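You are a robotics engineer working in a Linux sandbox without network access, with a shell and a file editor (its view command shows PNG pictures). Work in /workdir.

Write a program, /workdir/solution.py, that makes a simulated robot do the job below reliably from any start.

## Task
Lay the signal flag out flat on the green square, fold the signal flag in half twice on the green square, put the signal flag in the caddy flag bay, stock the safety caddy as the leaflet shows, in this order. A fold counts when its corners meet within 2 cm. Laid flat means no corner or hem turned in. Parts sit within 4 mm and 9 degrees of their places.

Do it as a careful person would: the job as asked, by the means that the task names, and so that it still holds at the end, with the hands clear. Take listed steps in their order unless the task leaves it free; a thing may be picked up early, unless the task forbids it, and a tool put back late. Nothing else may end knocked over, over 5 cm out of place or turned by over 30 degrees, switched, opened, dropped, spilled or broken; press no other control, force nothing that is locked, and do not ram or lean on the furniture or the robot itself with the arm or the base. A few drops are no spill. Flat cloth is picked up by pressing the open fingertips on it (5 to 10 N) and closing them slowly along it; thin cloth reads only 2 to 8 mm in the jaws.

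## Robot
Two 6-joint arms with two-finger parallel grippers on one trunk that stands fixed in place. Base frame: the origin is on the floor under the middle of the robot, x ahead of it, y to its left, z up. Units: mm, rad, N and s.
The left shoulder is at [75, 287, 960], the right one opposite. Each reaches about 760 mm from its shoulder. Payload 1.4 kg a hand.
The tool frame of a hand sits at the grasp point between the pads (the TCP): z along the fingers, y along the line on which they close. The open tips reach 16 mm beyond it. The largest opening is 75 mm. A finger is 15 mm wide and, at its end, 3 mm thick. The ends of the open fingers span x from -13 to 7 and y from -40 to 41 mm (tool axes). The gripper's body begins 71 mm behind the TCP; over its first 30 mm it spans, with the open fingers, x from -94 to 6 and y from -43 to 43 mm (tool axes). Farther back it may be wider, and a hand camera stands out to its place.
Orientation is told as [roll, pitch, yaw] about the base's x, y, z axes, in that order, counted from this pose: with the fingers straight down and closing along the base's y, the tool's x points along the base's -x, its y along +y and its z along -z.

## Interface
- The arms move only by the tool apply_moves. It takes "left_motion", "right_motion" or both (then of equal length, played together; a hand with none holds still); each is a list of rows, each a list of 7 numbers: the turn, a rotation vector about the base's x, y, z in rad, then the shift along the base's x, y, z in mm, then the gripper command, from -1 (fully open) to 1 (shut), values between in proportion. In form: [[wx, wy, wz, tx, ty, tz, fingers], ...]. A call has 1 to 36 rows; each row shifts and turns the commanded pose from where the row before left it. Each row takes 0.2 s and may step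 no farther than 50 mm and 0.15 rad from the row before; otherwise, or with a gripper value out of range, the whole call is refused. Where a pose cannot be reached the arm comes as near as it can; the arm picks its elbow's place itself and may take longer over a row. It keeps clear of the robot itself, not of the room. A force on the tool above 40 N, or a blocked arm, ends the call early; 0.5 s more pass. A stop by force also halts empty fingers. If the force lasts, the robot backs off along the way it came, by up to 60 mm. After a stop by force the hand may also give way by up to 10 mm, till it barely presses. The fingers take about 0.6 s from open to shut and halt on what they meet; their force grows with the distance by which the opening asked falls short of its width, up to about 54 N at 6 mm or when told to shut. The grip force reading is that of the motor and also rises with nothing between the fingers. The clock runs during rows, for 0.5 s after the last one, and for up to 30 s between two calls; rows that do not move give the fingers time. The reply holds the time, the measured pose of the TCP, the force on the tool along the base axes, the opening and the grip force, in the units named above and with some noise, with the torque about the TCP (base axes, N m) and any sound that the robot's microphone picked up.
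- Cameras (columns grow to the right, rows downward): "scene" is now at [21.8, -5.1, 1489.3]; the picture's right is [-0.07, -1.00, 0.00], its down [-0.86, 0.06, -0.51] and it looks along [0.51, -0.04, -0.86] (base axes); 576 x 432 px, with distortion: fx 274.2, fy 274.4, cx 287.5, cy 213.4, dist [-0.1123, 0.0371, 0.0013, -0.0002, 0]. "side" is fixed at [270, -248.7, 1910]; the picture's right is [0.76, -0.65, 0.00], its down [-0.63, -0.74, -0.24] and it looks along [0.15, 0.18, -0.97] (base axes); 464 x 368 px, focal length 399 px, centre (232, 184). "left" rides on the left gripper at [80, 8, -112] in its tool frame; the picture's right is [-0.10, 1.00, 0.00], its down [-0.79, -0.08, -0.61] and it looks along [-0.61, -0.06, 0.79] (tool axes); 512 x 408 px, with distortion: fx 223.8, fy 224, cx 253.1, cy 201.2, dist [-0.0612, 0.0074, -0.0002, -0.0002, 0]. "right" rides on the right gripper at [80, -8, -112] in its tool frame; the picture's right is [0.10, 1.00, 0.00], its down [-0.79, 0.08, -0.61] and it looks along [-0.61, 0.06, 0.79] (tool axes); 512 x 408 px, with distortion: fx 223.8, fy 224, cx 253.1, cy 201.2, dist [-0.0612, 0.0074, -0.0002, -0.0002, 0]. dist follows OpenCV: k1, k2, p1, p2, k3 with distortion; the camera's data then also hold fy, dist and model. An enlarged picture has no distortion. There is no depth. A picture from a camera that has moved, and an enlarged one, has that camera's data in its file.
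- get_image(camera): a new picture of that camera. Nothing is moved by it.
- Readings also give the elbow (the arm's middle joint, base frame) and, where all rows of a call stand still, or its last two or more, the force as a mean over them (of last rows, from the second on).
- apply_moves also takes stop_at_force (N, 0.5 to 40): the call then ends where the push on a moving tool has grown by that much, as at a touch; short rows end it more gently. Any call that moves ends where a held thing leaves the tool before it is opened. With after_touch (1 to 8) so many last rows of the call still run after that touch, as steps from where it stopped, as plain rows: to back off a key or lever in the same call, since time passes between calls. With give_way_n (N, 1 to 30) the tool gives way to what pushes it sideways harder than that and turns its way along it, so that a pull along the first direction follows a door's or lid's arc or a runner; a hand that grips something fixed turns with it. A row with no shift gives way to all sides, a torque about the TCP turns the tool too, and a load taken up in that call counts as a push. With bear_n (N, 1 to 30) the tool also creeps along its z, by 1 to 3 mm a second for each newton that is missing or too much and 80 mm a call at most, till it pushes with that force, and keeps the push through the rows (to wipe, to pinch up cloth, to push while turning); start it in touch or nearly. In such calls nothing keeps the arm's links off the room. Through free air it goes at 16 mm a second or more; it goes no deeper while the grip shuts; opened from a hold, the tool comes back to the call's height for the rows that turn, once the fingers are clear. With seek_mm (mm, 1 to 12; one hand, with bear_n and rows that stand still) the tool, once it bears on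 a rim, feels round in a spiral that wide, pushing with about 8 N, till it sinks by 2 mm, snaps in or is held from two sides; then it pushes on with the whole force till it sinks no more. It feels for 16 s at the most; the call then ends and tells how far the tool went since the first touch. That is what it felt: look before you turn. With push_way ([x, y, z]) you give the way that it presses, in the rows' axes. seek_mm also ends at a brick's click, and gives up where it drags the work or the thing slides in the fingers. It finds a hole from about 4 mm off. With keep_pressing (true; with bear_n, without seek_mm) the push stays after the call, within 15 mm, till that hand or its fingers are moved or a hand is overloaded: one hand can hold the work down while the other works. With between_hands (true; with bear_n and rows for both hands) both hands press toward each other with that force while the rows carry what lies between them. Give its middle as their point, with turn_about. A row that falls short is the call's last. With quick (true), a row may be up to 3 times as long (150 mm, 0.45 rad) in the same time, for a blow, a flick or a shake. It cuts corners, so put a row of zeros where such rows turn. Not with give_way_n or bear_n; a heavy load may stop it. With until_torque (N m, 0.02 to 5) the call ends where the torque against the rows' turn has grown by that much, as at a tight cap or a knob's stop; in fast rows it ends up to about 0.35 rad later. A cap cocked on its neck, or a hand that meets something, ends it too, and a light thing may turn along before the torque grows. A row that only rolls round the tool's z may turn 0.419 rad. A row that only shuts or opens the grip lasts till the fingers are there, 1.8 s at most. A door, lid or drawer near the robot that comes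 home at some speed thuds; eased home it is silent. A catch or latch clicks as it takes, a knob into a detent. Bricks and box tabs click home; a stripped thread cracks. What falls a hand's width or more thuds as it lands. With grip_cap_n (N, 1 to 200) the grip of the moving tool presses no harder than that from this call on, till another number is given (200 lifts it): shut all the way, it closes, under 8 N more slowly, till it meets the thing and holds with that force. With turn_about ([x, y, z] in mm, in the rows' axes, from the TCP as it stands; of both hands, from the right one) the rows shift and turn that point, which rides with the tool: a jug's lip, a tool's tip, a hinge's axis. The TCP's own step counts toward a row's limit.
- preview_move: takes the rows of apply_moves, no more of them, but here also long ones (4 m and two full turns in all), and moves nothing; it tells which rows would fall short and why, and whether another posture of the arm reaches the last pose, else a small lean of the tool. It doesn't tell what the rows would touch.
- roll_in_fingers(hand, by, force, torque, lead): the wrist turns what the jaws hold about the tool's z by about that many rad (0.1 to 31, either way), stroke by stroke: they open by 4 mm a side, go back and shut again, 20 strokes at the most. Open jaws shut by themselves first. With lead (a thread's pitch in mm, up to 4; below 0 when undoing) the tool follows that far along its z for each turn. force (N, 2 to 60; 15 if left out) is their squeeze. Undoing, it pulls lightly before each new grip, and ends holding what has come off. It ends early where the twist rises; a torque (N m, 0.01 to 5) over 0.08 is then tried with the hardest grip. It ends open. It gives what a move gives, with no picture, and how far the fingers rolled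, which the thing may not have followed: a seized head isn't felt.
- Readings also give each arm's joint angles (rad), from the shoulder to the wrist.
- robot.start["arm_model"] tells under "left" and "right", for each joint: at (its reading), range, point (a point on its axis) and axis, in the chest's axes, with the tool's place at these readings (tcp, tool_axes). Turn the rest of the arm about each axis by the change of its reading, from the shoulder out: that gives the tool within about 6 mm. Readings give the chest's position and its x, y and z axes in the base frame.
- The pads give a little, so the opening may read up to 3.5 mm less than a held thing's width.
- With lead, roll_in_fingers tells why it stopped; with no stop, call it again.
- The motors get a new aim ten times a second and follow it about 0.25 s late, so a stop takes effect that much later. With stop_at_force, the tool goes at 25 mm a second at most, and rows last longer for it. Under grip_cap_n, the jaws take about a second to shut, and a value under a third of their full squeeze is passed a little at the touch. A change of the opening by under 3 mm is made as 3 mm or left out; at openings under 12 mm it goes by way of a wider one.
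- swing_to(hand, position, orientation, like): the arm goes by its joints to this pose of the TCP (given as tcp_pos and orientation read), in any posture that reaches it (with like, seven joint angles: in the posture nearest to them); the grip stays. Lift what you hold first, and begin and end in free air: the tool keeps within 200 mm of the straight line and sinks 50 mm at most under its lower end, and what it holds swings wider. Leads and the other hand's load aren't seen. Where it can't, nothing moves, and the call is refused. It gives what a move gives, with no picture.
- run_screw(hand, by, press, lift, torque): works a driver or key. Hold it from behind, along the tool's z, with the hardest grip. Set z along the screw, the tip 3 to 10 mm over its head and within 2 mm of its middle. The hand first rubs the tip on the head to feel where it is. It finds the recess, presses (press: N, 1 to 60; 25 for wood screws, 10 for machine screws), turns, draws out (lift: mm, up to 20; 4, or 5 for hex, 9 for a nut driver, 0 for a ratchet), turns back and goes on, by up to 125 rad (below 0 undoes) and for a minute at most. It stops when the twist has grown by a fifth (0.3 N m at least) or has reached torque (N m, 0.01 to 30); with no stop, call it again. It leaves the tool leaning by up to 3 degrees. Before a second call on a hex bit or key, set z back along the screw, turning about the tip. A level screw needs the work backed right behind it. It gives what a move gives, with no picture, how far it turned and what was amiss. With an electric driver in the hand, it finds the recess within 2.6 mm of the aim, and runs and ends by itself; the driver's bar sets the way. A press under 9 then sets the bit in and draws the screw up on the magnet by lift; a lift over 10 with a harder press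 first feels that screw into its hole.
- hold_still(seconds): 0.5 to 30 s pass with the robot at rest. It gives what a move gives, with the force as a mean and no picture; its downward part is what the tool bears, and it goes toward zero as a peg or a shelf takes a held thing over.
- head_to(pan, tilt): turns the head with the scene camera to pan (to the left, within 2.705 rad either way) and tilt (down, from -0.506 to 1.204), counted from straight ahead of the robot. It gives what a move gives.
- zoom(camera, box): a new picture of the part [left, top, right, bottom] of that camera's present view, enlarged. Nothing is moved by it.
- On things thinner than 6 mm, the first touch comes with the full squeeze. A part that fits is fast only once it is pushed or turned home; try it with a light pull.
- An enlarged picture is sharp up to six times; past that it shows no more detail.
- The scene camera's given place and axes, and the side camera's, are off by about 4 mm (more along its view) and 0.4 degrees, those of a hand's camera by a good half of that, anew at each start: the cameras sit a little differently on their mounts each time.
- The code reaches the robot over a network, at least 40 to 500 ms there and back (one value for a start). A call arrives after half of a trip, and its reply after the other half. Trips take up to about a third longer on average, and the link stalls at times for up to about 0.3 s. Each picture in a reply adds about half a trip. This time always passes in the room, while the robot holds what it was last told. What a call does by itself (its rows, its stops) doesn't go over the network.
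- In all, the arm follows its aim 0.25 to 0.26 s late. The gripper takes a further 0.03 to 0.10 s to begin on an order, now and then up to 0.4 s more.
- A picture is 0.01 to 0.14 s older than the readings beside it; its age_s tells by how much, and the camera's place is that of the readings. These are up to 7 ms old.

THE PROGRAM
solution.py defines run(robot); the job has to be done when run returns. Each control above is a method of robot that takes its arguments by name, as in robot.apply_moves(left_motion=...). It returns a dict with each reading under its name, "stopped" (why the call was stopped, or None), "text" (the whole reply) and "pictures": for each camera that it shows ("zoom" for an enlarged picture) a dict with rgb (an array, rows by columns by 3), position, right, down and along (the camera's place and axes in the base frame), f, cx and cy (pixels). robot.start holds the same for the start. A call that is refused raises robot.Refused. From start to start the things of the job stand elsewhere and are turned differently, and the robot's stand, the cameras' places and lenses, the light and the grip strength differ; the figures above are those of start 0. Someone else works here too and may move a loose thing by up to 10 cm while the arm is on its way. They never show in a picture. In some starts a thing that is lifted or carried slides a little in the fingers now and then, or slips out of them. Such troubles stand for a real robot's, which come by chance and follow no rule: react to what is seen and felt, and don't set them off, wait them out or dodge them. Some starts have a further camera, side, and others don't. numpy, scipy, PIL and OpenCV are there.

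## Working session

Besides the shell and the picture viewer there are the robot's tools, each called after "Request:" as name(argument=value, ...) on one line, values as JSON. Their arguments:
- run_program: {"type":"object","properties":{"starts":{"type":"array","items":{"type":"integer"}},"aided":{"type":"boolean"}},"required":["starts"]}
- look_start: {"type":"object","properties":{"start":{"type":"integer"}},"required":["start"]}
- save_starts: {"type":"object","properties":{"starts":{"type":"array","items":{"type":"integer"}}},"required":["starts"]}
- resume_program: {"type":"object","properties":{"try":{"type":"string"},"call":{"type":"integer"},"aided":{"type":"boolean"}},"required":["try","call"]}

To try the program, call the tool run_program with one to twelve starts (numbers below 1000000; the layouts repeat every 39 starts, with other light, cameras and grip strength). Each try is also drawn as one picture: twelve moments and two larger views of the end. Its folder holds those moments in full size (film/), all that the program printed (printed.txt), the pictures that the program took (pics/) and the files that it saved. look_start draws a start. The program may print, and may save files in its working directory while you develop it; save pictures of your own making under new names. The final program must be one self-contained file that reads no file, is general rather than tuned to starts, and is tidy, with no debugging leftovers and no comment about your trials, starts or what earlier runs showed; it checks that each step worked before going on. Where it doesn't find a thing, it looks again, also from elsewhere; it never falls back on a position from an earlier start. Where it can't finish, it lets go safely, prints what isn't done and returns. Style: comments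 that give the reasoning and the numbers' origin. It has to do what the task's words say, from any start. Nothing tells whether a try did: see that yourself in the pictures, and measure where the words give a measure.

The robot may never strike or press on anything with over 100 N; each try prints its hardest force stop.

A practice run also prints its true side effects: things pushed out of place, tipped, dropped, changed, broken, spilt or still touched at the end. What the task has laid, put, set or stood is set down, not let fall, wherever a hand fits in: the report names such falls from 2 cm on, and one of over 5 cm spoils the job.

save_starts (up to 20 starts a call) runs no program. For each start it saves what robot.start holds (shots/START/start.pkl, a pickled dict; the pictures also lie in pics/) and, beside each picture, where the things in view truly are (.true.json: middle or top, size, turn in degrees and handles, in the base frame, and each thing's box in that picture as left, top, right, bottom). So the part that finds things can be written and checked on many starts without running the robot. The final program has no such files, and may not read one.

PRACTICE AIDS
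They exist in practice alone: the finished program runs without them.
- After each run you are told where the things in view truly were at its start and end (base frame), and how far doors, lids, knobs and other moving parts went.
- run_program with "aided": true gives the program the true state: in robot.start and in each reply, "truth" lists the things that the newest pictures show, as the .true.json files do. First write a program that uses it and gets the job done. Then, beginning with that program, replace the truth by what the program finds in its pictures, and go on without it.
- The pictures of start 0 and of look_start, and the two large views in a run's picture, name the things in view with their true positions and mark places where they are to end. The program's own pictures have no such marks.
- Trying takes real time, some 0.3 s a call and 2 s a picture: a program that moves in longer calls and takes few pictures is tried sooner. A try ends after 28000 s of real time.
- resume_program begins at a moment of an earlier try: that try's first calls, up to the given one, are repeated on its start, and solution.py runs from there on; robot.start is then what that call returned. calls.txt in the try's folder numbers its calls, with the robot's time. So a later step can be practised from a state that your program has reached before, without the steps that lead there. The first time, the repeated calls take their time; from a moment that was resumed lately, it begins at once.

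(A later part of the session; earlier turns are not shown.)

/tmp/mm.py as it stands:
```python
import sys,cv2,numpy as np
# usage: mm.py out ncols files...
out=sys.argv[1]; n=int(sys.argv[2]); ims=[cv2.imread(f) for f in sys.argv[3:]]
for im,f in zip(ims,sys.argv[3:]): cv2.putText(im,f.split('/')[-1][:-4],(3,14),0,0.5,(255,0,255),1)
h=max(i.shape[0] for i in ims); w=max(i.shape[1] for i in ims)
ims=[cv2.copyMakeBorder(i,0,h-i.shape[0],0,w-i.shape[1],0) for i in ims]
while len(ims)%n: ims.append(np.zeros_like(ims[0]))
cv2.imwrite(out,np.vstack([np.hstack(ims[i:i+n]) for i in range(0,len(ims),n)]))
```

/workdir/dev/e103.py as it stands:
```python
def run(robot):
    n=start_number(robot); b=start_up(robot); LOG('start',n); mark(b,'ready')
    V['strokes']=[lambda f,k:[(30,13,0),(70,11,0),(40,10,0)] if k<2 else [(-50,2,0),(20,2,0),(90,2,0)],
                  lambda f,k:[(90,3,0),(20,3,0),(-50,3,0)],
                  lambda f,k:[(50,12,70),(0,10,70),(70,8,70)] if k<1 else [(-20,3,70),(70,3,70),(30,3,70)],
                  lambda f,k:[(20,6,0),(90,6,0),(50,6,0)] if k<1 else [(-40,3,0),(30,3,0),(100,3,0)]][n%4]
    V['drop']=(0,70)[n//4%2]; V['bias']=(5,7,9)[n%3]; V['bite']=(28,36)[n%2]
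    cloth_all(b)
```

```bash
cd /workdir; cat src/20_arm.py
```

```text
# ---------------------------------------------------------------------------
# The arms
# ---------------------------------------------------------------------------
# Links and joint ranges as robot.start["arm_model"] gives them. The angles used here are
# azimuth, shoulder, elbow, wrist pitch, wrist roll and spin, all 0 with the upper arm
# upright, the forearm level and the fingers straight down.
ARM_BASE = {"left": np.array([60.0, 300.0, 960.0]), "right": np.array([60.0, -300.0, 960.0])}
LINKS = np.array([[20.0, 0, 0], [0, 0, 264.0], [245.0, 0, 60.0], [0, 0, -74.0], [-44.0, 0, -166.3]])
JOINT_LOW = np.array([-2.5, -1.536, -1.33, -3.107, -1.536, -2.059])   # -1.33: elbow straight
JOINT_HIGH = np.array([2.5, 2.059, 1.483, -0.035, 1.536, 2.059])
FINGERS_DOWN = np.diag([-1.0, 1.0, -1.0])
FULL_GAP = 75.0
TIP_IN_TOOL = np.array([-3.0, 0.0, 16.0])     # midway between the fingertips


def tool_axes(yaw, tilt=0.0, spin=0.0):
    """Fingers down, leaned forward by tilt along the heading yaw, and spun about their axis."""
    return turn([0, 0, yaw]) @ turn([0, -tilt, 0]) @ turn([0, 0, spin]) @ FINGERS_DOWN


def tcp_for(tip, R):
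    """The TCP's place that puts the fingertips at a point."""
    return tip - R @ TIP_IN_TOOL


def chain(side, q):
    """Places of shoulder, elbow, the two wrist joints and the TCP, and the tool's axes."""
    turns = [[0, 0, q[0]], [0, q[1], 0], [0, q[2], 0], [0, q[3], 0]]
    p, R, points = ARM_BASE[side], np.eye(3), []
    for step, link in zip([*map(turn, turns), turn([q[4], 0, 0]) @ turn([0, 0, q[5]])], LINKS):
        R = R @ step
        p = p + R @ link
        points.append(p)
    return np.array(points), R @ FINGERS_DOWN


def joint_angles(side, p, R):
    """Elbow-up angles for a TCP pose; the elbow is left straight where it is out of reach."""
    wrist = p - R @ FINGERS_DOWN @ LINKS[4] - ARM_BASE[side]
    azimuth = heading(wrist)
    m = turn([0, 0, -azimuth]) @ R @ FINGERS_DOWN
    pitch, roll = math.atan2(m[0, 2], m[2, 2]), -math.asin(np.clip(m[1, 2], -1, 1))
    spin = math.atan2(m[1, 0], m[1, 1])
    out = math.hypot(*wrist[:2]) - LINKS[0, 0] - LINKS[3, 2] * math.sin(pitch)
    rise = wrist[2] - LINKS[3, 2] * math.cos(pitch)
    upper, fore, span = LINKS[1, 2], length(LINKS[2]), math.hypot(out, rise)
    at_shoulder = math.acos(np.clip((upper ** 2 + span ** 2 - fore ** 2) / (2 * upper * span), -1, 1))
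    at_elbow = math.acos(np.clip((upper ** 2 + fore ** 2 - span ** 2) / (2 * upper * fore), -1, 1))
    shoulder = math.atan2(out, rise) - at_shoulder
    elbow = math.pi / 2 + math.atan2(LINKS[2, 2], LINKS[2, 0]) - at_elbow
    return np.array([azimuth, shoulder, elbow, pitch - shoulder - elbow, roll, spin])


class Calibration:
    """How the true pose of a hand differs from its reading, learnt from its camera.

    The 21 numbers: zero errors of the six joints, sag of the three that bear weight, and a
    turn and shift each at the tool and at the arm's base."""

    SPREAD = np.r_[[0.015] * 3, [0.06] * 3, [0.002, 0.003, 0.012],
                   [0.015] * 3, [5.0] * 3, [0.006] * 3, [18.0] * 3]
    # Play in the joints: how well a pose repeats (rad, mm).
    PLAY = np.r_[[0.003] * 3, [0.8] * 3]

    def __init__(self, side):
        self.side, self.x, self.sightings = side, np.zeros(21), []

    def posture(self, p, R):
        """What the model needs of a reading: joint angles, levers of the weight, pose."""
        q = joint_angles(self.side, p, R)
        points, axes = chain(self.side, q)
        out = (points - points[0])[:, :2] @ toward(q[0]) / 100
        hand = 0.7 * out[3] + 0.3 * out[4]      # about where the hand's weight acts
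        levers = np.array([1.1 * out[1] + 0.6 * out[2] + 1.5 * hand,
                           0.6 * (out[2] - out[1]) + 1.5 * (hand - out[1]), 1.5 * (hand - out[2])])
        return q, levers, p - points[4], turn(turn_of(R @ axes.T))

    def predict(self, x, posture):
        q, levers, rest_p, rest_R = posture
        points, R = chain(self.side, q + x[:6] + np.r_[0, x[6:9] * levers, 0, 0])
        p, R = points[4] + rest_p + R @ x[12:15], rest_R @ R @ turn(x[9:12])
        base, lean = ARM_BASE[self.side], turn(x[15:18])
        return base + lean @ (p - base) + x[18:], lean @ R

    def true(self, p, R):
        return self.predict(self.x, self.posture(p, R))

    def reading(self, p, R):
        """The reading at which the hand truly has this pose."""
        read_p, read_R = p, turn(turn_of(R))
        for _ in range(4):
            got_p, got_R = self.true(read_p, read_R)
            read_p, read_R = read_p + p - got_p, turn(turn_of(R @ got_R.T)) @ read_R
        return read_p, read_R

    def learn(self, read, true, information):
        """Add a sighting: the reading, the true pose, and how firmly the picture fixed that
        pose (information matrix of a turn about the TCP and a shift)."""
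        softened = information - information @ np.linalg.solve(
            information + np.diag(self.PLAY ** -2), information)
        values, vectors = np.linalg.eigh(softened)
        weights = (vectors * np.sqrt(np.maximum(values, 0))).T
        self.sightings = self.sightings[-59:] + [(self.posture(*read), true, weights)]

        def misses(scaled):
            rows = [scaled]
            for posture, (true_p, true_R), weights in self.sightings:
                p, R = self.predict(scaled * self.SPREAD, posture)
                rows.append(weights @ np.r_[cv2.Rodrigues(R @ true_R.T)[0].ravel(), p - true_p])
            return np.concatenate(rows)

        self.x = self.SPREAD * least_squares(misses, self.x / self.SPREAD, loss="soft_l1",
                                             f_scale=2.5, max_nfev=6).x


class Arm:
    """One arm. Poses passed in and out are true poses; readings stay inside."""

    def __init__(self, robot, side):
        self.robot, self.side = robot, side
        self.calibration = Calibration(side)
        self.note(robot.start)
        self.aim = self.read            # the commanded pose, which rows go on from
        self.opening = self.gap
        self.lens = View(robot.start["pictures"][side])
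        self.mount = self.read[1].T @ (self.lens.p - self.read[0]), self.read[1].T @ self.lens.R

    def note(self, reply):
        def value(name):
            return np.array(reply[f"{self.side}_{name}"], float)

        axes = Rotation.from_euler("xyz", value("orientation")).as_matrix() @ FINGERS_DOWN
        self.read = value("tcp_pos"), axes
        self.gap, self.force = float(value("finger_gap")), value("wrist_force")
        self.torque = value("ft_torque")
        if f"{self.side}_mean force" in reply:
            self.force = value("mean force")

    @property
    def pose(self):
        return self.calibration.true(*self.read)

    @property
    def aimed(self):
        return self.calibration.true(*self.aim)

    def azimuth(self, p):
        return heading(p[:2] - ARM_BASE[self.side][:2])

    def slack(self, p, R):
        """How far (rad) the joints stay from their limits at a pose; not over 0 if out of reach."""
        q = joint_angles(self.side, *self.calibration.reading(p, R))
        room = np.minimum(q - JOINT_LOW, JOINT_HIGH - q)
        # A straightening elbow loses reach and stiffness long before its limit.
        return float(min(room.min(), 0.3 * (q[2] - JOINT_LOW[2])))

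    def leaned(self, p, R, pivot=TIP_IN_TOOL, slack=0.1):
        """The pose itself if it is well in reach. Else the tool leans forward about a point
        of its own, just far enough: that brings the wrist nearer and unbends it."""
        azimuth = self.azimuth(p)
        axis = np.array([math.sin(azimuth), -math.cos(azimuth), 0])
        best = (-np.inf, p, R)
        for angle in np.radians(np.arange(0, 80, 1.5)):
            axes = turn(axis * angle) @ R
            spot = p + (R - axes) @ pivot
            room = self.slack(spot, axes)
            if room > best[0]:
                best = (room, spot, axes)
            if room > slack:
                break
        return best[1:]

    def level_axes(self, spots, closing):
        """The most upright, least spun axes that reach all these spots on the bench with both
        fingertips level, closing along a heading."""
        yaws = sorted((closing - math.pi / 2, closing + math.pi / 2),
                      key=lambda yaw: abs(wrap(yaw - self.azimuth(spots[0]))))
        choices = [tool_axes(yaw, tilt) for tilt in np.radians(np.arange(0, 46, 3)) for yaw in yaws]
        return max(choices, key=lambda R: min(0.13, *(
            self.slack(tcp_for(at_height(xy, 5), R), R) for xy in spots)))

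    def rows(self, poses, openings):
        """Rows that take the commanded pose through these readings."""
        rows = []
        for (p, R), opening in zip(poses, openings):
            fingers = float(np.clip(1 - 2 * opening / FULL_GAP, -1, 1))
            rows.append([*map(float, turn_of(R @ self.aim[1].T)), *map(float, p - self.aim[0]), fingers])
            self.aim, self.opening = (p, R), opening
        return rows

    def play(self, poses, openings=None, **options):
        return play({self: (poses, openings or [self.opening] * len(poses))}, **options)

    def follow(self, way, opening=None, **options):
        return follow({self: way}, openings=None if opening is None else {self: opening}, **options)

    def sweep(self, start, goal, parts=6):
        """Poses from start to goal on an arc round the arm's base. The wrist joints go
        straight from one angle to the other, so none runs into its limit on the way."""
        ends = []
        for p, R in (start, goal):
            q = joint_angles(self.side, p, R)
            offset = p - ARM_BASE[self.side]
            ends.append(np.r_[heading(offset), length(offset[:2]), p[2], q[0], q[1:4].sum(), q[4:]])
        way = []
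        for share in np.arange(1, parts + 1) / parts:
            bearing, out, z, azimuth, pitch, roll, spin = ends[0] + share * (ends[1] - ends[0])
            R = turn([0, 0, azimuth]) @ turn([0, pitch, 0]) @ turn([roll, 0, 0]) @ turn([0, 0, spin])
            way.append((np.r_[ARM_BASE[self.side][:2] + out * toward(bearing), z], R @ FINGERS_DOWN))
        return way

    def go(self, p, R, **options):
        return self.follow([(np.asarray(p, float), R)], **options)

    def travel(self, p, R, opening=None, clear=90.0):
        """Rise until the fingertips are so far over the bench, swing across, and go to a pose."""
        start, axes = self.aimed
        z = TABLE + clear + TIP_IN_TOOL[2]
        start, above = (np.r_[spot[:2], max(spot[2], z)] for spot in (start, p))
        parts = math.ceil(length(above - start) / 90 + 0.01)
        return self.follow([(start, axes), *self.sweep((start, axes), (above, R), parts), (p, R)],
                           step=48, opening=opening)

    def shift(self, by, step=10.0, rest=0, **options):
        return ease({self: by}, max(1, math.ceil(length(by) / step)), rest=rest, **options)

    def fingers(self, opening, rows=4, rest=2, **options):
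        openings = list(np.linspace(self.opening, opening, rows + 1)[1:]) + [opening] * rest
        return self.play([self.aim] * len(openings), openings, **options)

    def rest(self, seconds=0.5):
        self.note(self.robot.hold_still(seconds=seconds))

    @property
    def tip(self):
        p, R = self.pose
        return p + R @ TIP_IN_TOOL

    def resume_from_reading(self):
        """In free air, after a call that moved the command by itself."""
        self.aim = self.read[0], self.aim[1]

    def settle(self, p, R, tolerance=1.5, tries=3):
        """Friction leaves the hand up to 4 mm from its command: steer that out."""
        goal_p, goal_R = self.calibration.reading(np.asarray(p, float), R)
        for _ in range(tries):
            off, twist = goal_p - self.read[0], turn_of(goal_R @ self.read[1].T)
            if length(off) < tolerance and length(twist) < 0.02:
                break
            off, twist = off * min(1, 15 / (length(off) + 1e-9)), np.clip(twist, -0.05, 0.05)
            self.play([(self.aim[0] + 0.8 * off, turn(0.6 * twist) @ self.aim[1])] * 3)

    def camera_pose(self, p, R):
        return p + R @ self.mount[0], R @ self.mount[1]

    def hand_pose(self, view):
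        R = view.R @ self.mount[1].T
        return view.p - R @ self.mount[0], R


def play(plans, **options):
    """Run arms through readings and openings, row by row. Gives why they stopped early, or None."""
    robot = next(iter(plans)).robot
    for first in range(0, len(next(iter(plans.values()))[0]), 36):
        part = slice(first, first + 36)
        motions = {f"{arm.side}_motion": arm.rows(poses[part], openings[part])
                   for arm, (poses, openings) in plans.items()}
        reply = robot.apply_moves(**motions, **options)
        why = reply["stopped"] or ("out of reach" if "out of reach" in reply["text"] else None)
        for arm, (poses, _) in plans.items():
            arm.note(reply)
            if why:
                # The command now lies about as far along the rows as the tool got.
                _, R = min(poses[part], key=lambda pose: length(pose[0] - arm.read[0]))
                arm.aim = arm.read[0], R if length(turn_of(R @ arm.read[1].T)) < 0.04 else arm.read[1]
        if why:
            LOG("STOPPED", why)
            return why
    return None


def ease(shifts, rows, opening=None, rest=1, **options):
    """Shift the commands of some arms evenly over some rows, and their openings with them."""
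    shares = np.r_[np.arange(1, rows + 1) / rows, np.ones(rest)]
    return play({arm: ([(arm.aim[0] + k * np.asarray(by, float), arm.aim[1]) for k in shares],
                       [arm.opening + (0 if opening is None else k * (opening - arm.opening)) for k in shares])
                 for arm, by in shifts.items()}, **options)


def between(a, b, share):
    """The pose at a share of the straight way from pose a to pose b."""
    return a[0] + (b[0] - a[0]) * share, turn(turn_of(b[1] @ a[1].T) * share) @ a[1]


def follow(ways, step=40.0, openings=None, rest=0, **options):
    """Take arms together through equally many true poses, at most step mm a row, leaning a
    tool where it would be out of reach; then stand still for some rows."""
    def divide(a, b, step):
        # A row may turn 0.15 rad; slow moves turn more slowly too.
        count = max(max(length(b[arm][0] - a[arm][0]) / step,
                        length(turn_of(b[arm][1] @ a[arm][1].T)) / min(0.14, step / 120)) for arm in a)
        count = max(1, math.ceil(count))
        return [{arm: between(a[arm], b[arm], k / count) for arm in a} for k in range(1, count + 1)]

    at, last, rows = {arm: arm.aimed for arm in ways}, {arm: arm.aim for arm in ways}, []
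    for poses in zip(*ways.values()):
        goal = dict(zip(ways, poses))
        for row in divide(at, goal, step):
            readings = {arm: arm.calibration.reading(*arm.leaned(*row[arm], slack=0.07)) for arm in ways}
            rows += divide(last, readings, min(49.0, 1.5 * step))
            last = readings
        at = goal
    rows += rows[-1:] * rest
    return play({arm: ([row[arm] for row in rows], [(openings or {}).get(arm, arm.opening)] * len(rows))
                 for arm in ways}, **options)
```

```bash
cd /workdir; cat src/30_bench.py src/40_flag.py; cat tools/b.sh tools/last.sh dev/off.py; nproc; free -g
```

```text
# ---------------------------------------------------------------------------
# The bench as the cameras show it
# ---------------------------------------------------------------------------
# What the gripper hides from its own camera at any opening, as (right, down) over depth.
GRIPPER_IN_VIEW = np.array([[-0.36, -0.2], [0.36, -0.2], [0.95, 0.35], [0.95, 1.2], [-0.95, 1.2], [-0.95, 0.35]])


class Bench:
    """Knows where the green square and the caddy are, and takes calibrated pictures."""

    def __init__(self, robot):
        self.robot = robot
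        self.left, self.right = Arm(robot, "left"), Arm(robot, "right")
        self.head_error = np.zeros(6)
        self.square = self.caddy = self.head = self.gaze = None

    def park(self, arm):
        """Lift a hand and take it to the side, out of the head camera's view of the bench."""
        spot = np.array([110.0, 620.0 if arm is self.left else -620.0, TABLE + 240])
        if length(arm.aimed[0] - spot) > 10:
            arm.travel(spot, tool_axes(arm.azimuth(spot), 0.25), clear=110 if arm is self.left else 190)

    def mounted(self, view):
        """A head picture, its pose corrected for how the camera sits on its mount."""
        return view.nudged(np.r_[view.R @ self.head_error[:3], view.R @ self.head_error[3:]])

    def face(self, pan, tilt=1.0):
        if self.gaze != (pan, tilt):
            self.gaze = pan, tilt
            self.robot.head_to(pan=pan, tilt=tilt)
            self.left.rest()        # a picture may be 0.14 s older than the pose told with it

    def overview(self):
        self.head = self.mounted(View(self.robot.get_image(camera="scene")["pictures"]["scene"]))
        return self.head

    def enlarge(self, camera, wide, points):
        """An enlarged picture of the part of a camera's wide view that holds the points."""
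        uv = wide.project(np.reshape(points, (-1, 3)))
        half = np.minimum(np.maximum(np.ptp(uv, axis=0) / 2 + 4, 24), wide.size / 2)
        middle = np.clip((uv.min(0) + uv.max(0)) / 2, half, wide.size - half)
        box = [int(v) for v in (*(middle - half), *(middle + half))]
        return View(self.robot.zoom(camera=camera, box=box)["pictures"]["zoom"])

    def close_up(self, points):
        """An enlarged picture of these points from the head, its pose corrected."""
        return self.mounted(self.enlarge("scene", self.head, points))

    @staticmethod
    def spot_square(view):
        plan = Plan(view, (100, -800), (900, 800), 0, 5.0)
        green, wood = plan.mask(GREEN), plan.mask(WOOD)
        pose, score = plan.best_match(
            [(green, lambda own: 2.0 * within(own, SQUARE) - within(own, SQUARE, 40)),
             (wood, lambda own: -1.0 * within(own, SQUARE))], np.radians(np.arange(-88, 92, 2)), 330)
        # The flag hides up to three quarters of it.
        return pose if score > 0.12 * np.prod(SQUARE) else None

    @staticmethod
    def spot_caddy(view):
        plan = Plan(view, (100, -800), (900, 800), FOAM, 5.0)
        foam_size, foam_middle = (122, 224), (95, 0)

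        def rim(own):
            return within(own, CADDY, 2) & ~within(own, foam_size, 0, foam_middle)

        pose, score = plan.best_match(
            [(plan.mask(ORANGE), lambda own: 1.0 * rim(own)),
             (plan.mask(DARK), lambda own: 1.0 * within(own, foam_size, 0, foam_middle)),
             (plan.mask(WOOD, GREEN), lambda own: -1.0 * within(own, CADDY))],
            np.radians(np.arange(-180, 180, 3)), 210)
        return pose if score > 0.3 * np.prod(CADDY) else None

    def survey(self):
        """Find square and caddy. Their known sizes on the level bench also show how the head
        camera sits on its mount (off by about 4 mm and 0.4 degrees)."""
        for pan, tilt in ((-0.12, 1.0), (0.25, 0.95), (-0.45, 0.95), (0.0, 0.75)):
            self.face(pan, tilt)
            wide = self.overview()
            square, caddy = self.spot_square(wide), self.spot_caddy(wide)
            if square is None or caddy is None:
                continue
            of_square = self.close_up(at_height(placed(square, box_corners(SQUARE, 25)), 0))
            of_caddy = self.close_up(at_height(placed(caddy, box_corners(CADDY, 30)), 20))

            def scene(x):
                return [(of_square.nudged(x), square_outline(x[6:9])),
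                        (of_caddy.nudged(x), caddy_outline(x[9:], wide.p))]

            fit = Fit(scene, np.r_[np.zeros(6), square, caddy],
                      np.r_[[0.007] * 3, [4.0] * 3, [30, 30, 0.1] * 2], reaches=(20, 14, 9, 5, 3, 2))
            if fit.agreeing > 300:
                self.head_error = np.r_[fit.x[:3] @ wide.R, fit.x[3:6] @ wide.R]
                self.square, self.caddy = fit.x[6:9], fit.x[9:]
                return
        raise Failed("the green square and the caddy were not found")

    def hand_view(self, arm, points=None):
        """A picture from a hand, enlarged if points are given, posed by the calibration.
        Also gives the hand's reading at that moment."""
        if points is None:
            view = View(self.robot.get_image(camera=arm.side)["pictures"][arm.side])
        else:
            wide = arm.lens.at(*arm.camera_pose(*arm.pose))
            view = self.enlarge(arm.side, wide, points)
        read = arm.hand_pose(view)
        return view.at(*arm.camera_pose(*arm.calibration.true(*read))), read

    def rough_turn(self, view):
        """Before any calibration a hand is off by up to 7 degrees. Try turns of its camera
        until the colours on and round square and caddy fall into place."""
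        grid = np.stack(np.meshgrid(np.arange(-240, 241, 12.0), np.arange(-240, 241, 12.0)), -1).reshape(-1, 2)
        patches = [(self.caddy, within(grid, BAY, -4, BAY_MIDDLE), FOAM, ORANGE),
                   (self.caddy, within(grid, (110, 215), 0, (95, 0)), FOAM, DARK),
                   (self.caddy, within(grid, (20, 234), 0, (180, 0)), RIM, WOOD),
                   (self.square, within(grid, SQUARE, -4) & ~within(grid, SQUARE, -30), 0, GREEN),
                   (self.square, within(grid, SQUARE, 30) & ~within(grid, SQUARE, 4), 0, WOOD)]
        points = np.vstack([at_height(placed(pose, grid[part]), height) for pose, part, height, _ in patches])
        wanted = np.concatenate([np.full(part.sum(), colour) for _, part, _, colour in patches])

        def score(twist):
            seen = sample(view.classes, view.nudged(np.r_[twist, 0, 0, 0]).project(points), smooth=False)
            return (seen == wanted).sum() - 3 * ((seen != wanted) & np.isin(seen, (WOOD, ORANGE, GREEN))).sum()

        best = np.zeros(3)
        for spacing in np.radians([2.0, 0.7]):
            ticks = spacing * np.arange(-4, 5)
            best = max(best + np.stack(np.meshgrid(ticks, ticks, ticks), -1).reshape(-1, 3), key=score)
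        return view.nudged(np.r_[best, 0, 0, 0])

    def sight(self, arm, rough=False):
        """Measure a hand's true pose against square and caddy and teach its calibration."""
        view, read = self.hand_view(arm)
        view.hide(GRIPPER_IN_VIEW * view.f + view.centre)
        if rough:
            view = self.rough_turn(view)
        outline = square_outline(self.square) + caddy_outline(self.caddy, view.p)
        tcp = arm.hand_pose(view)[0]

        def posed(x):
            return view.at(tcp + turn(x[:3]) @ (view.p - tcp) + x[3:], turn(x[:3]) @ view.R)

        spread = np.r_[[0.04] * 3, [15.0] * 3] * (1 if rough else 0.4)
        fit = Fit(lambda x: [(posed(x), outline)], np.zeros(6), spread,
                  reaches=(14, 10, 7, 5, 3, 2) if rough else (8, 5, 3, 2))
        good = fit.agreeing > max(50 if arm.calibration.sightings else 120, 0.75 * fit.found.sum())
        LOG("sight", arm.side, tcp, fit.agreeing, fit.found.sum(), np.degrees(fit.x[:3]), fit.x[3:], fit.doubt[3:])
        if good:
            arm.calibration.learn(read, arm.hand_pose(posed(fit.x)), fit.information)
        return good

    def least_tilt(self, arm, p, spin=0.0, slack=0.12):
        """The most upright tool axes with which an arm reaches a point."""
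        for tilt in np.radians(np.arange(0, 61, 5)):
            R = tool_axes(arm.azimuth(p), tilt, spin)
            if arm.slack(p, R) > slack:
                break
        return R

    def calibrate(self, arm, stations):
        """Sight the bench from stations (xy, height, spin) until the arm knows its errors."""
        for xy, height, spin in stations:
            p = at_height(xy, height)
            arm.travel(p, self.least_tilt(arm, p, spin), opening=FULL_GAP, clear=110)
            arm.rest()
            self.sight(arm, rough=len(arm.calibration.sightings) < 3)
        if len(arm.calibration.sightings) < 3:
            raise Failed(f"the {arm.side} hand's camera could not make out the bench")


# ---------------------------------------------------------------------------
# Seeing the flag
# ---------------------------------------------------------------------------
# The flag's own x runs along the hoist, from its yellow to its red end; its y points to the
# hoist. Its origin is where its middle would be if it lay flat.
HOIST = FLAG[1] / 2
BACKGROUND = [WOOD, GREEN]


def hoist_outline(pose):
    """The edges of the flag's hoist end, which lies flat whatever the fly does."""
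    def edge(a, b, inner, outer):
        return straight_edge(*at_height(placed(pose, [a, b]), 0), inner, outer, count=40)

    x, inner, end = FLAG[0] / 2, HOIST - BAND, HOIST - 200
    return (edge((x, HOIST), (-x, HOIST), [PALE], BACKGROUND)
            + edge((-x, inner), (x - 30, inner), [PALE], [YELLOW])
            + edge((-x, inner), (-x, end), [YELLOW], BACKGROUND)
            + edge((x, end), (x, inner - 20), [RED], BACKGROUND))


def spot_flag(view, low, high):
    """The flag's rough pose, from its white band with the yellow beside it; None if not there."""
    plan = Plan(view, low, high, 0, 5.0)

    def box(size, y):
        return lambda own: 1.0 * within(own + (0, HOIST - 60), size, 0, (0, y))

    def side(own, margin):
        own = own + (0, HOIST - 60)
        return 1.0 * within(own, (FLAG[0] + 2 * margin, 140), 0, (0, HOIST - 70 + margin))

    def yellow(own):
        x, y = np.moveaxis(own + (0, HOIST - 60), -1, 0)
        return side(own, 0) * (y < HOIST - BAND) * np.sign(y / FLAG[1] - x / FLAG[0])

    # The pattern is centred 60 mm inside the hoist, which keeps it small.
    pose, score = plan.best_match(
        [(plan.mask(PALE), lambda own: 2 * box((FLAG[0], BAND), HOIST - BAND / 2)(own)),
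         (plan.mask(YELLOW), yellow),
         (plan.mask(*BACKGROUND), lambda own: 0.5 * side(own, 15) - 1.5 * side(own, 0))],
        np.radians(np.arange(-180, 180, 4)), 185)
    return np.r_[placed(pose, (0, 60 - HOIST)), pose[2]] if score > 22000 else None


def cloth_mask(classes, *more):
    """The largest patch of flag colours. Red and yellow blur to orange where they meet."""
    mask = ndimage.binary_closing(np.isin(classes, (RED, YELLOW, *more)), iterations=3)
    labels, count = ndimage.label(ndimage.binary_opening(ndimage.binary_fill_holes(mask), iterations=2))
    return (labels == 1 + np.bincount(labels.ravel(), minlength=2)[1:].argmax()) & (count > 0)


class Spread:
    """The unfolded flag in a picture: its pose, and how far the cloth reaches from the hoist.
    Where that is less than the flag's length, the rest lies turned over on it as a flap."""

    def __init__(self, view, rough):
        fit = Fit(lambda pose: [(view, hoist_outline(pose))], rough, [15, 15, 0.07], reaches=(20, 12, 7))
        self.pose, self.seen = fit.x, (np.abs(fit.miss) < 4).sum() > 70
        self.xs, self.ys = np.arange(-190.0, 191, 2), np.arange(HOIST - BAND - 5, -HOIST - 45, -2)
        own = np.stack(np.meshgrid(self.xs, self.ys, indexing="ij"), -1)
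        classes = sample(view.classes, view.project(at_height(placed(self.pose, own), 0)), smooth=False)
        self.mask = cloth_mask(np.pad(classes, ((0, 0), (6, 0)), mode="edge"))[:, 6:]
        self.reaches = BAND + 4 + 2.0 * self.mask.sum(1)

        # The middle of the cloth's weight, with the flap laid back along the fold.
        inside = np.abs(self.xs) < 125
        slope, middle = np.polyfit(self.xs[inside], HOIST - self.reaches[inside], 1)
        out = unit([slope, -1.0])
        grid = own[within(own, FLAG)]
        grid = np.vstack([grid, own[np.abs(self.xs) < FLAG[0] / 2, :13].reshape(-1, 2) + (0, BAND + 4)])
        grid -= 2 * np.maximum((grid - (0, middle)) @ out, 0)[:, None] * out
        self.middle = grid.mean(0)
        self.radius = np.linalg.norm(grid - self.middle, axis=1).mean()

    def reach(self, x):
        return float(np.median(self.reaches[np.abs(self.xs - x) < 9]))

    def sides(self, y):
        """Own x of the two long edges at own y."""
        rows = self.mask[:, np.abs(self.ys - y) < 9].mean(1) > 0.5
        return (self.xs[rows][0] - 1, self.xs[rows][-1] + 1) if rows.any() else (0.0, 0.0)

    @property
    def shortfall(self):
        """The depth of the flap where it is deepest."""
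        return FLAG[1] - min(self.reach(x) for x in range(-130, 131, 20))

    @property
    def flat(self):
        # A hem that turns in takes 40 mm or more; a slight wave takes up to about 15.
        widths = [np.ptp(self.sides(y)) for y in range(-160, 151, 20)]
        return self.shortfall < 22 and min(widths) > FLAG[0] - 24


class Folded:
    """The folded flag on the square: a rectangle that lies roughly square to the bench.
    Its pose has x pointing away from the robot; size is its depth and width."""

    def __init__(self, view, low, high, height=3.0):
        plan = Plan(view, low, high, height, 1.5)
        self.classes, self.xy = plan.classes, plan.xy
        self.mask = cloth_mask(plan.classes, PALE)
        self.seen = self.mask.sum() * 1.5 ** 2 > 0.15 * np.prod(FLAG)
        if not self.seen:
            return
        points = plan.xy[self.mask]
        # The turn at which the cloth is most compact, as a rectangle is along its sides.
        yaw = min(np.radians(np.arange(-44, 45, 0.5)),
                  key=lambda yaw: np.abs(local(np.r_[points.mean(0), yaw], points)).sum())
        self.pose = np.r_[points.mean(0), yaw]
        self.points = local(self.pose, points)
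        self.size = np.array([np.ptp(self.span(0, 0)), np.ptp(self.span(1, 0))])

    def span(self, axis, at, width=24):
        """From where to where the cloth runs along one of its own axes, at a place on the other."""
        near = self.points[np.abs(self.points[:, 1 - axis] - at) < width / 2, axis]
        return np.percentile(near, [1, 99]) + np.array([-1, 1]) * 0.01 * np.ptp(near)


#!/bin/bash
# build a development solution: modules + the given experiment
cd /workdir; cat src/[0-8]*.py dev/devhead.py "$@" > solution.py; python3 -m py_compile solution.py
#!/bin/bash
cd /workdir; d=$(ls -d runs/* | tail -1); echo $d; grep -v -e ' sight ' -e 'MARK $' $d/log.txt | cut -c1-220; python3 -c "import cv2,numpy; cv2.imwrite('v/m.png',numpy.zeros((8,8,3),numpy.uint8))"; python3 tools/mm.py v/m.png ${1:-4} $d/s[0-9]*.png; python3 -c "
import cv2
im=cv2.imread('v/m.png'); k=min(1,1700/im.shape[1]); cv2.imwrite('v/m.png',cv2.resize(im,None,fx=k,fy=k,interpolation=cv2.INTER_AREA))"
"offline helpers"
import glob,json,pickle,sys,os
exec(''.join(open(f).read() for f in sorted(glob.glob('/workdir/src/[0-8]*.py'))))
np.set_printoptions(precision=1,suppress=True,linewidth=190)
def LOG(*a): print(*a)
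def load(png):
    j=json.load(open(png[:-4]+'.json')); j['rgb']=cv2.imread(png)[:,:,::-1]; return View(j)
def truth(png): return {t['name']:t for t in (lambda j:j if isinstance(j,list) else j.get('things',j))(json.load(open(png[:-4]+'.true.json')))}
PAL=np.array([[0,0,0],[150,110,60],[255,128,0],[0,160,0],[60,60,60],[255,0,0],[255,255,0],[255,255,255],[0,0,255]],np.uint8)
2
               total        used        free      shared  buff/cache   available
Mem:               3           0           3           0           0           3
Swap:              0           0           0
```

```bash
cd /workdir; tools/b.sh dev/e103.py
```

```text
(no output)
```

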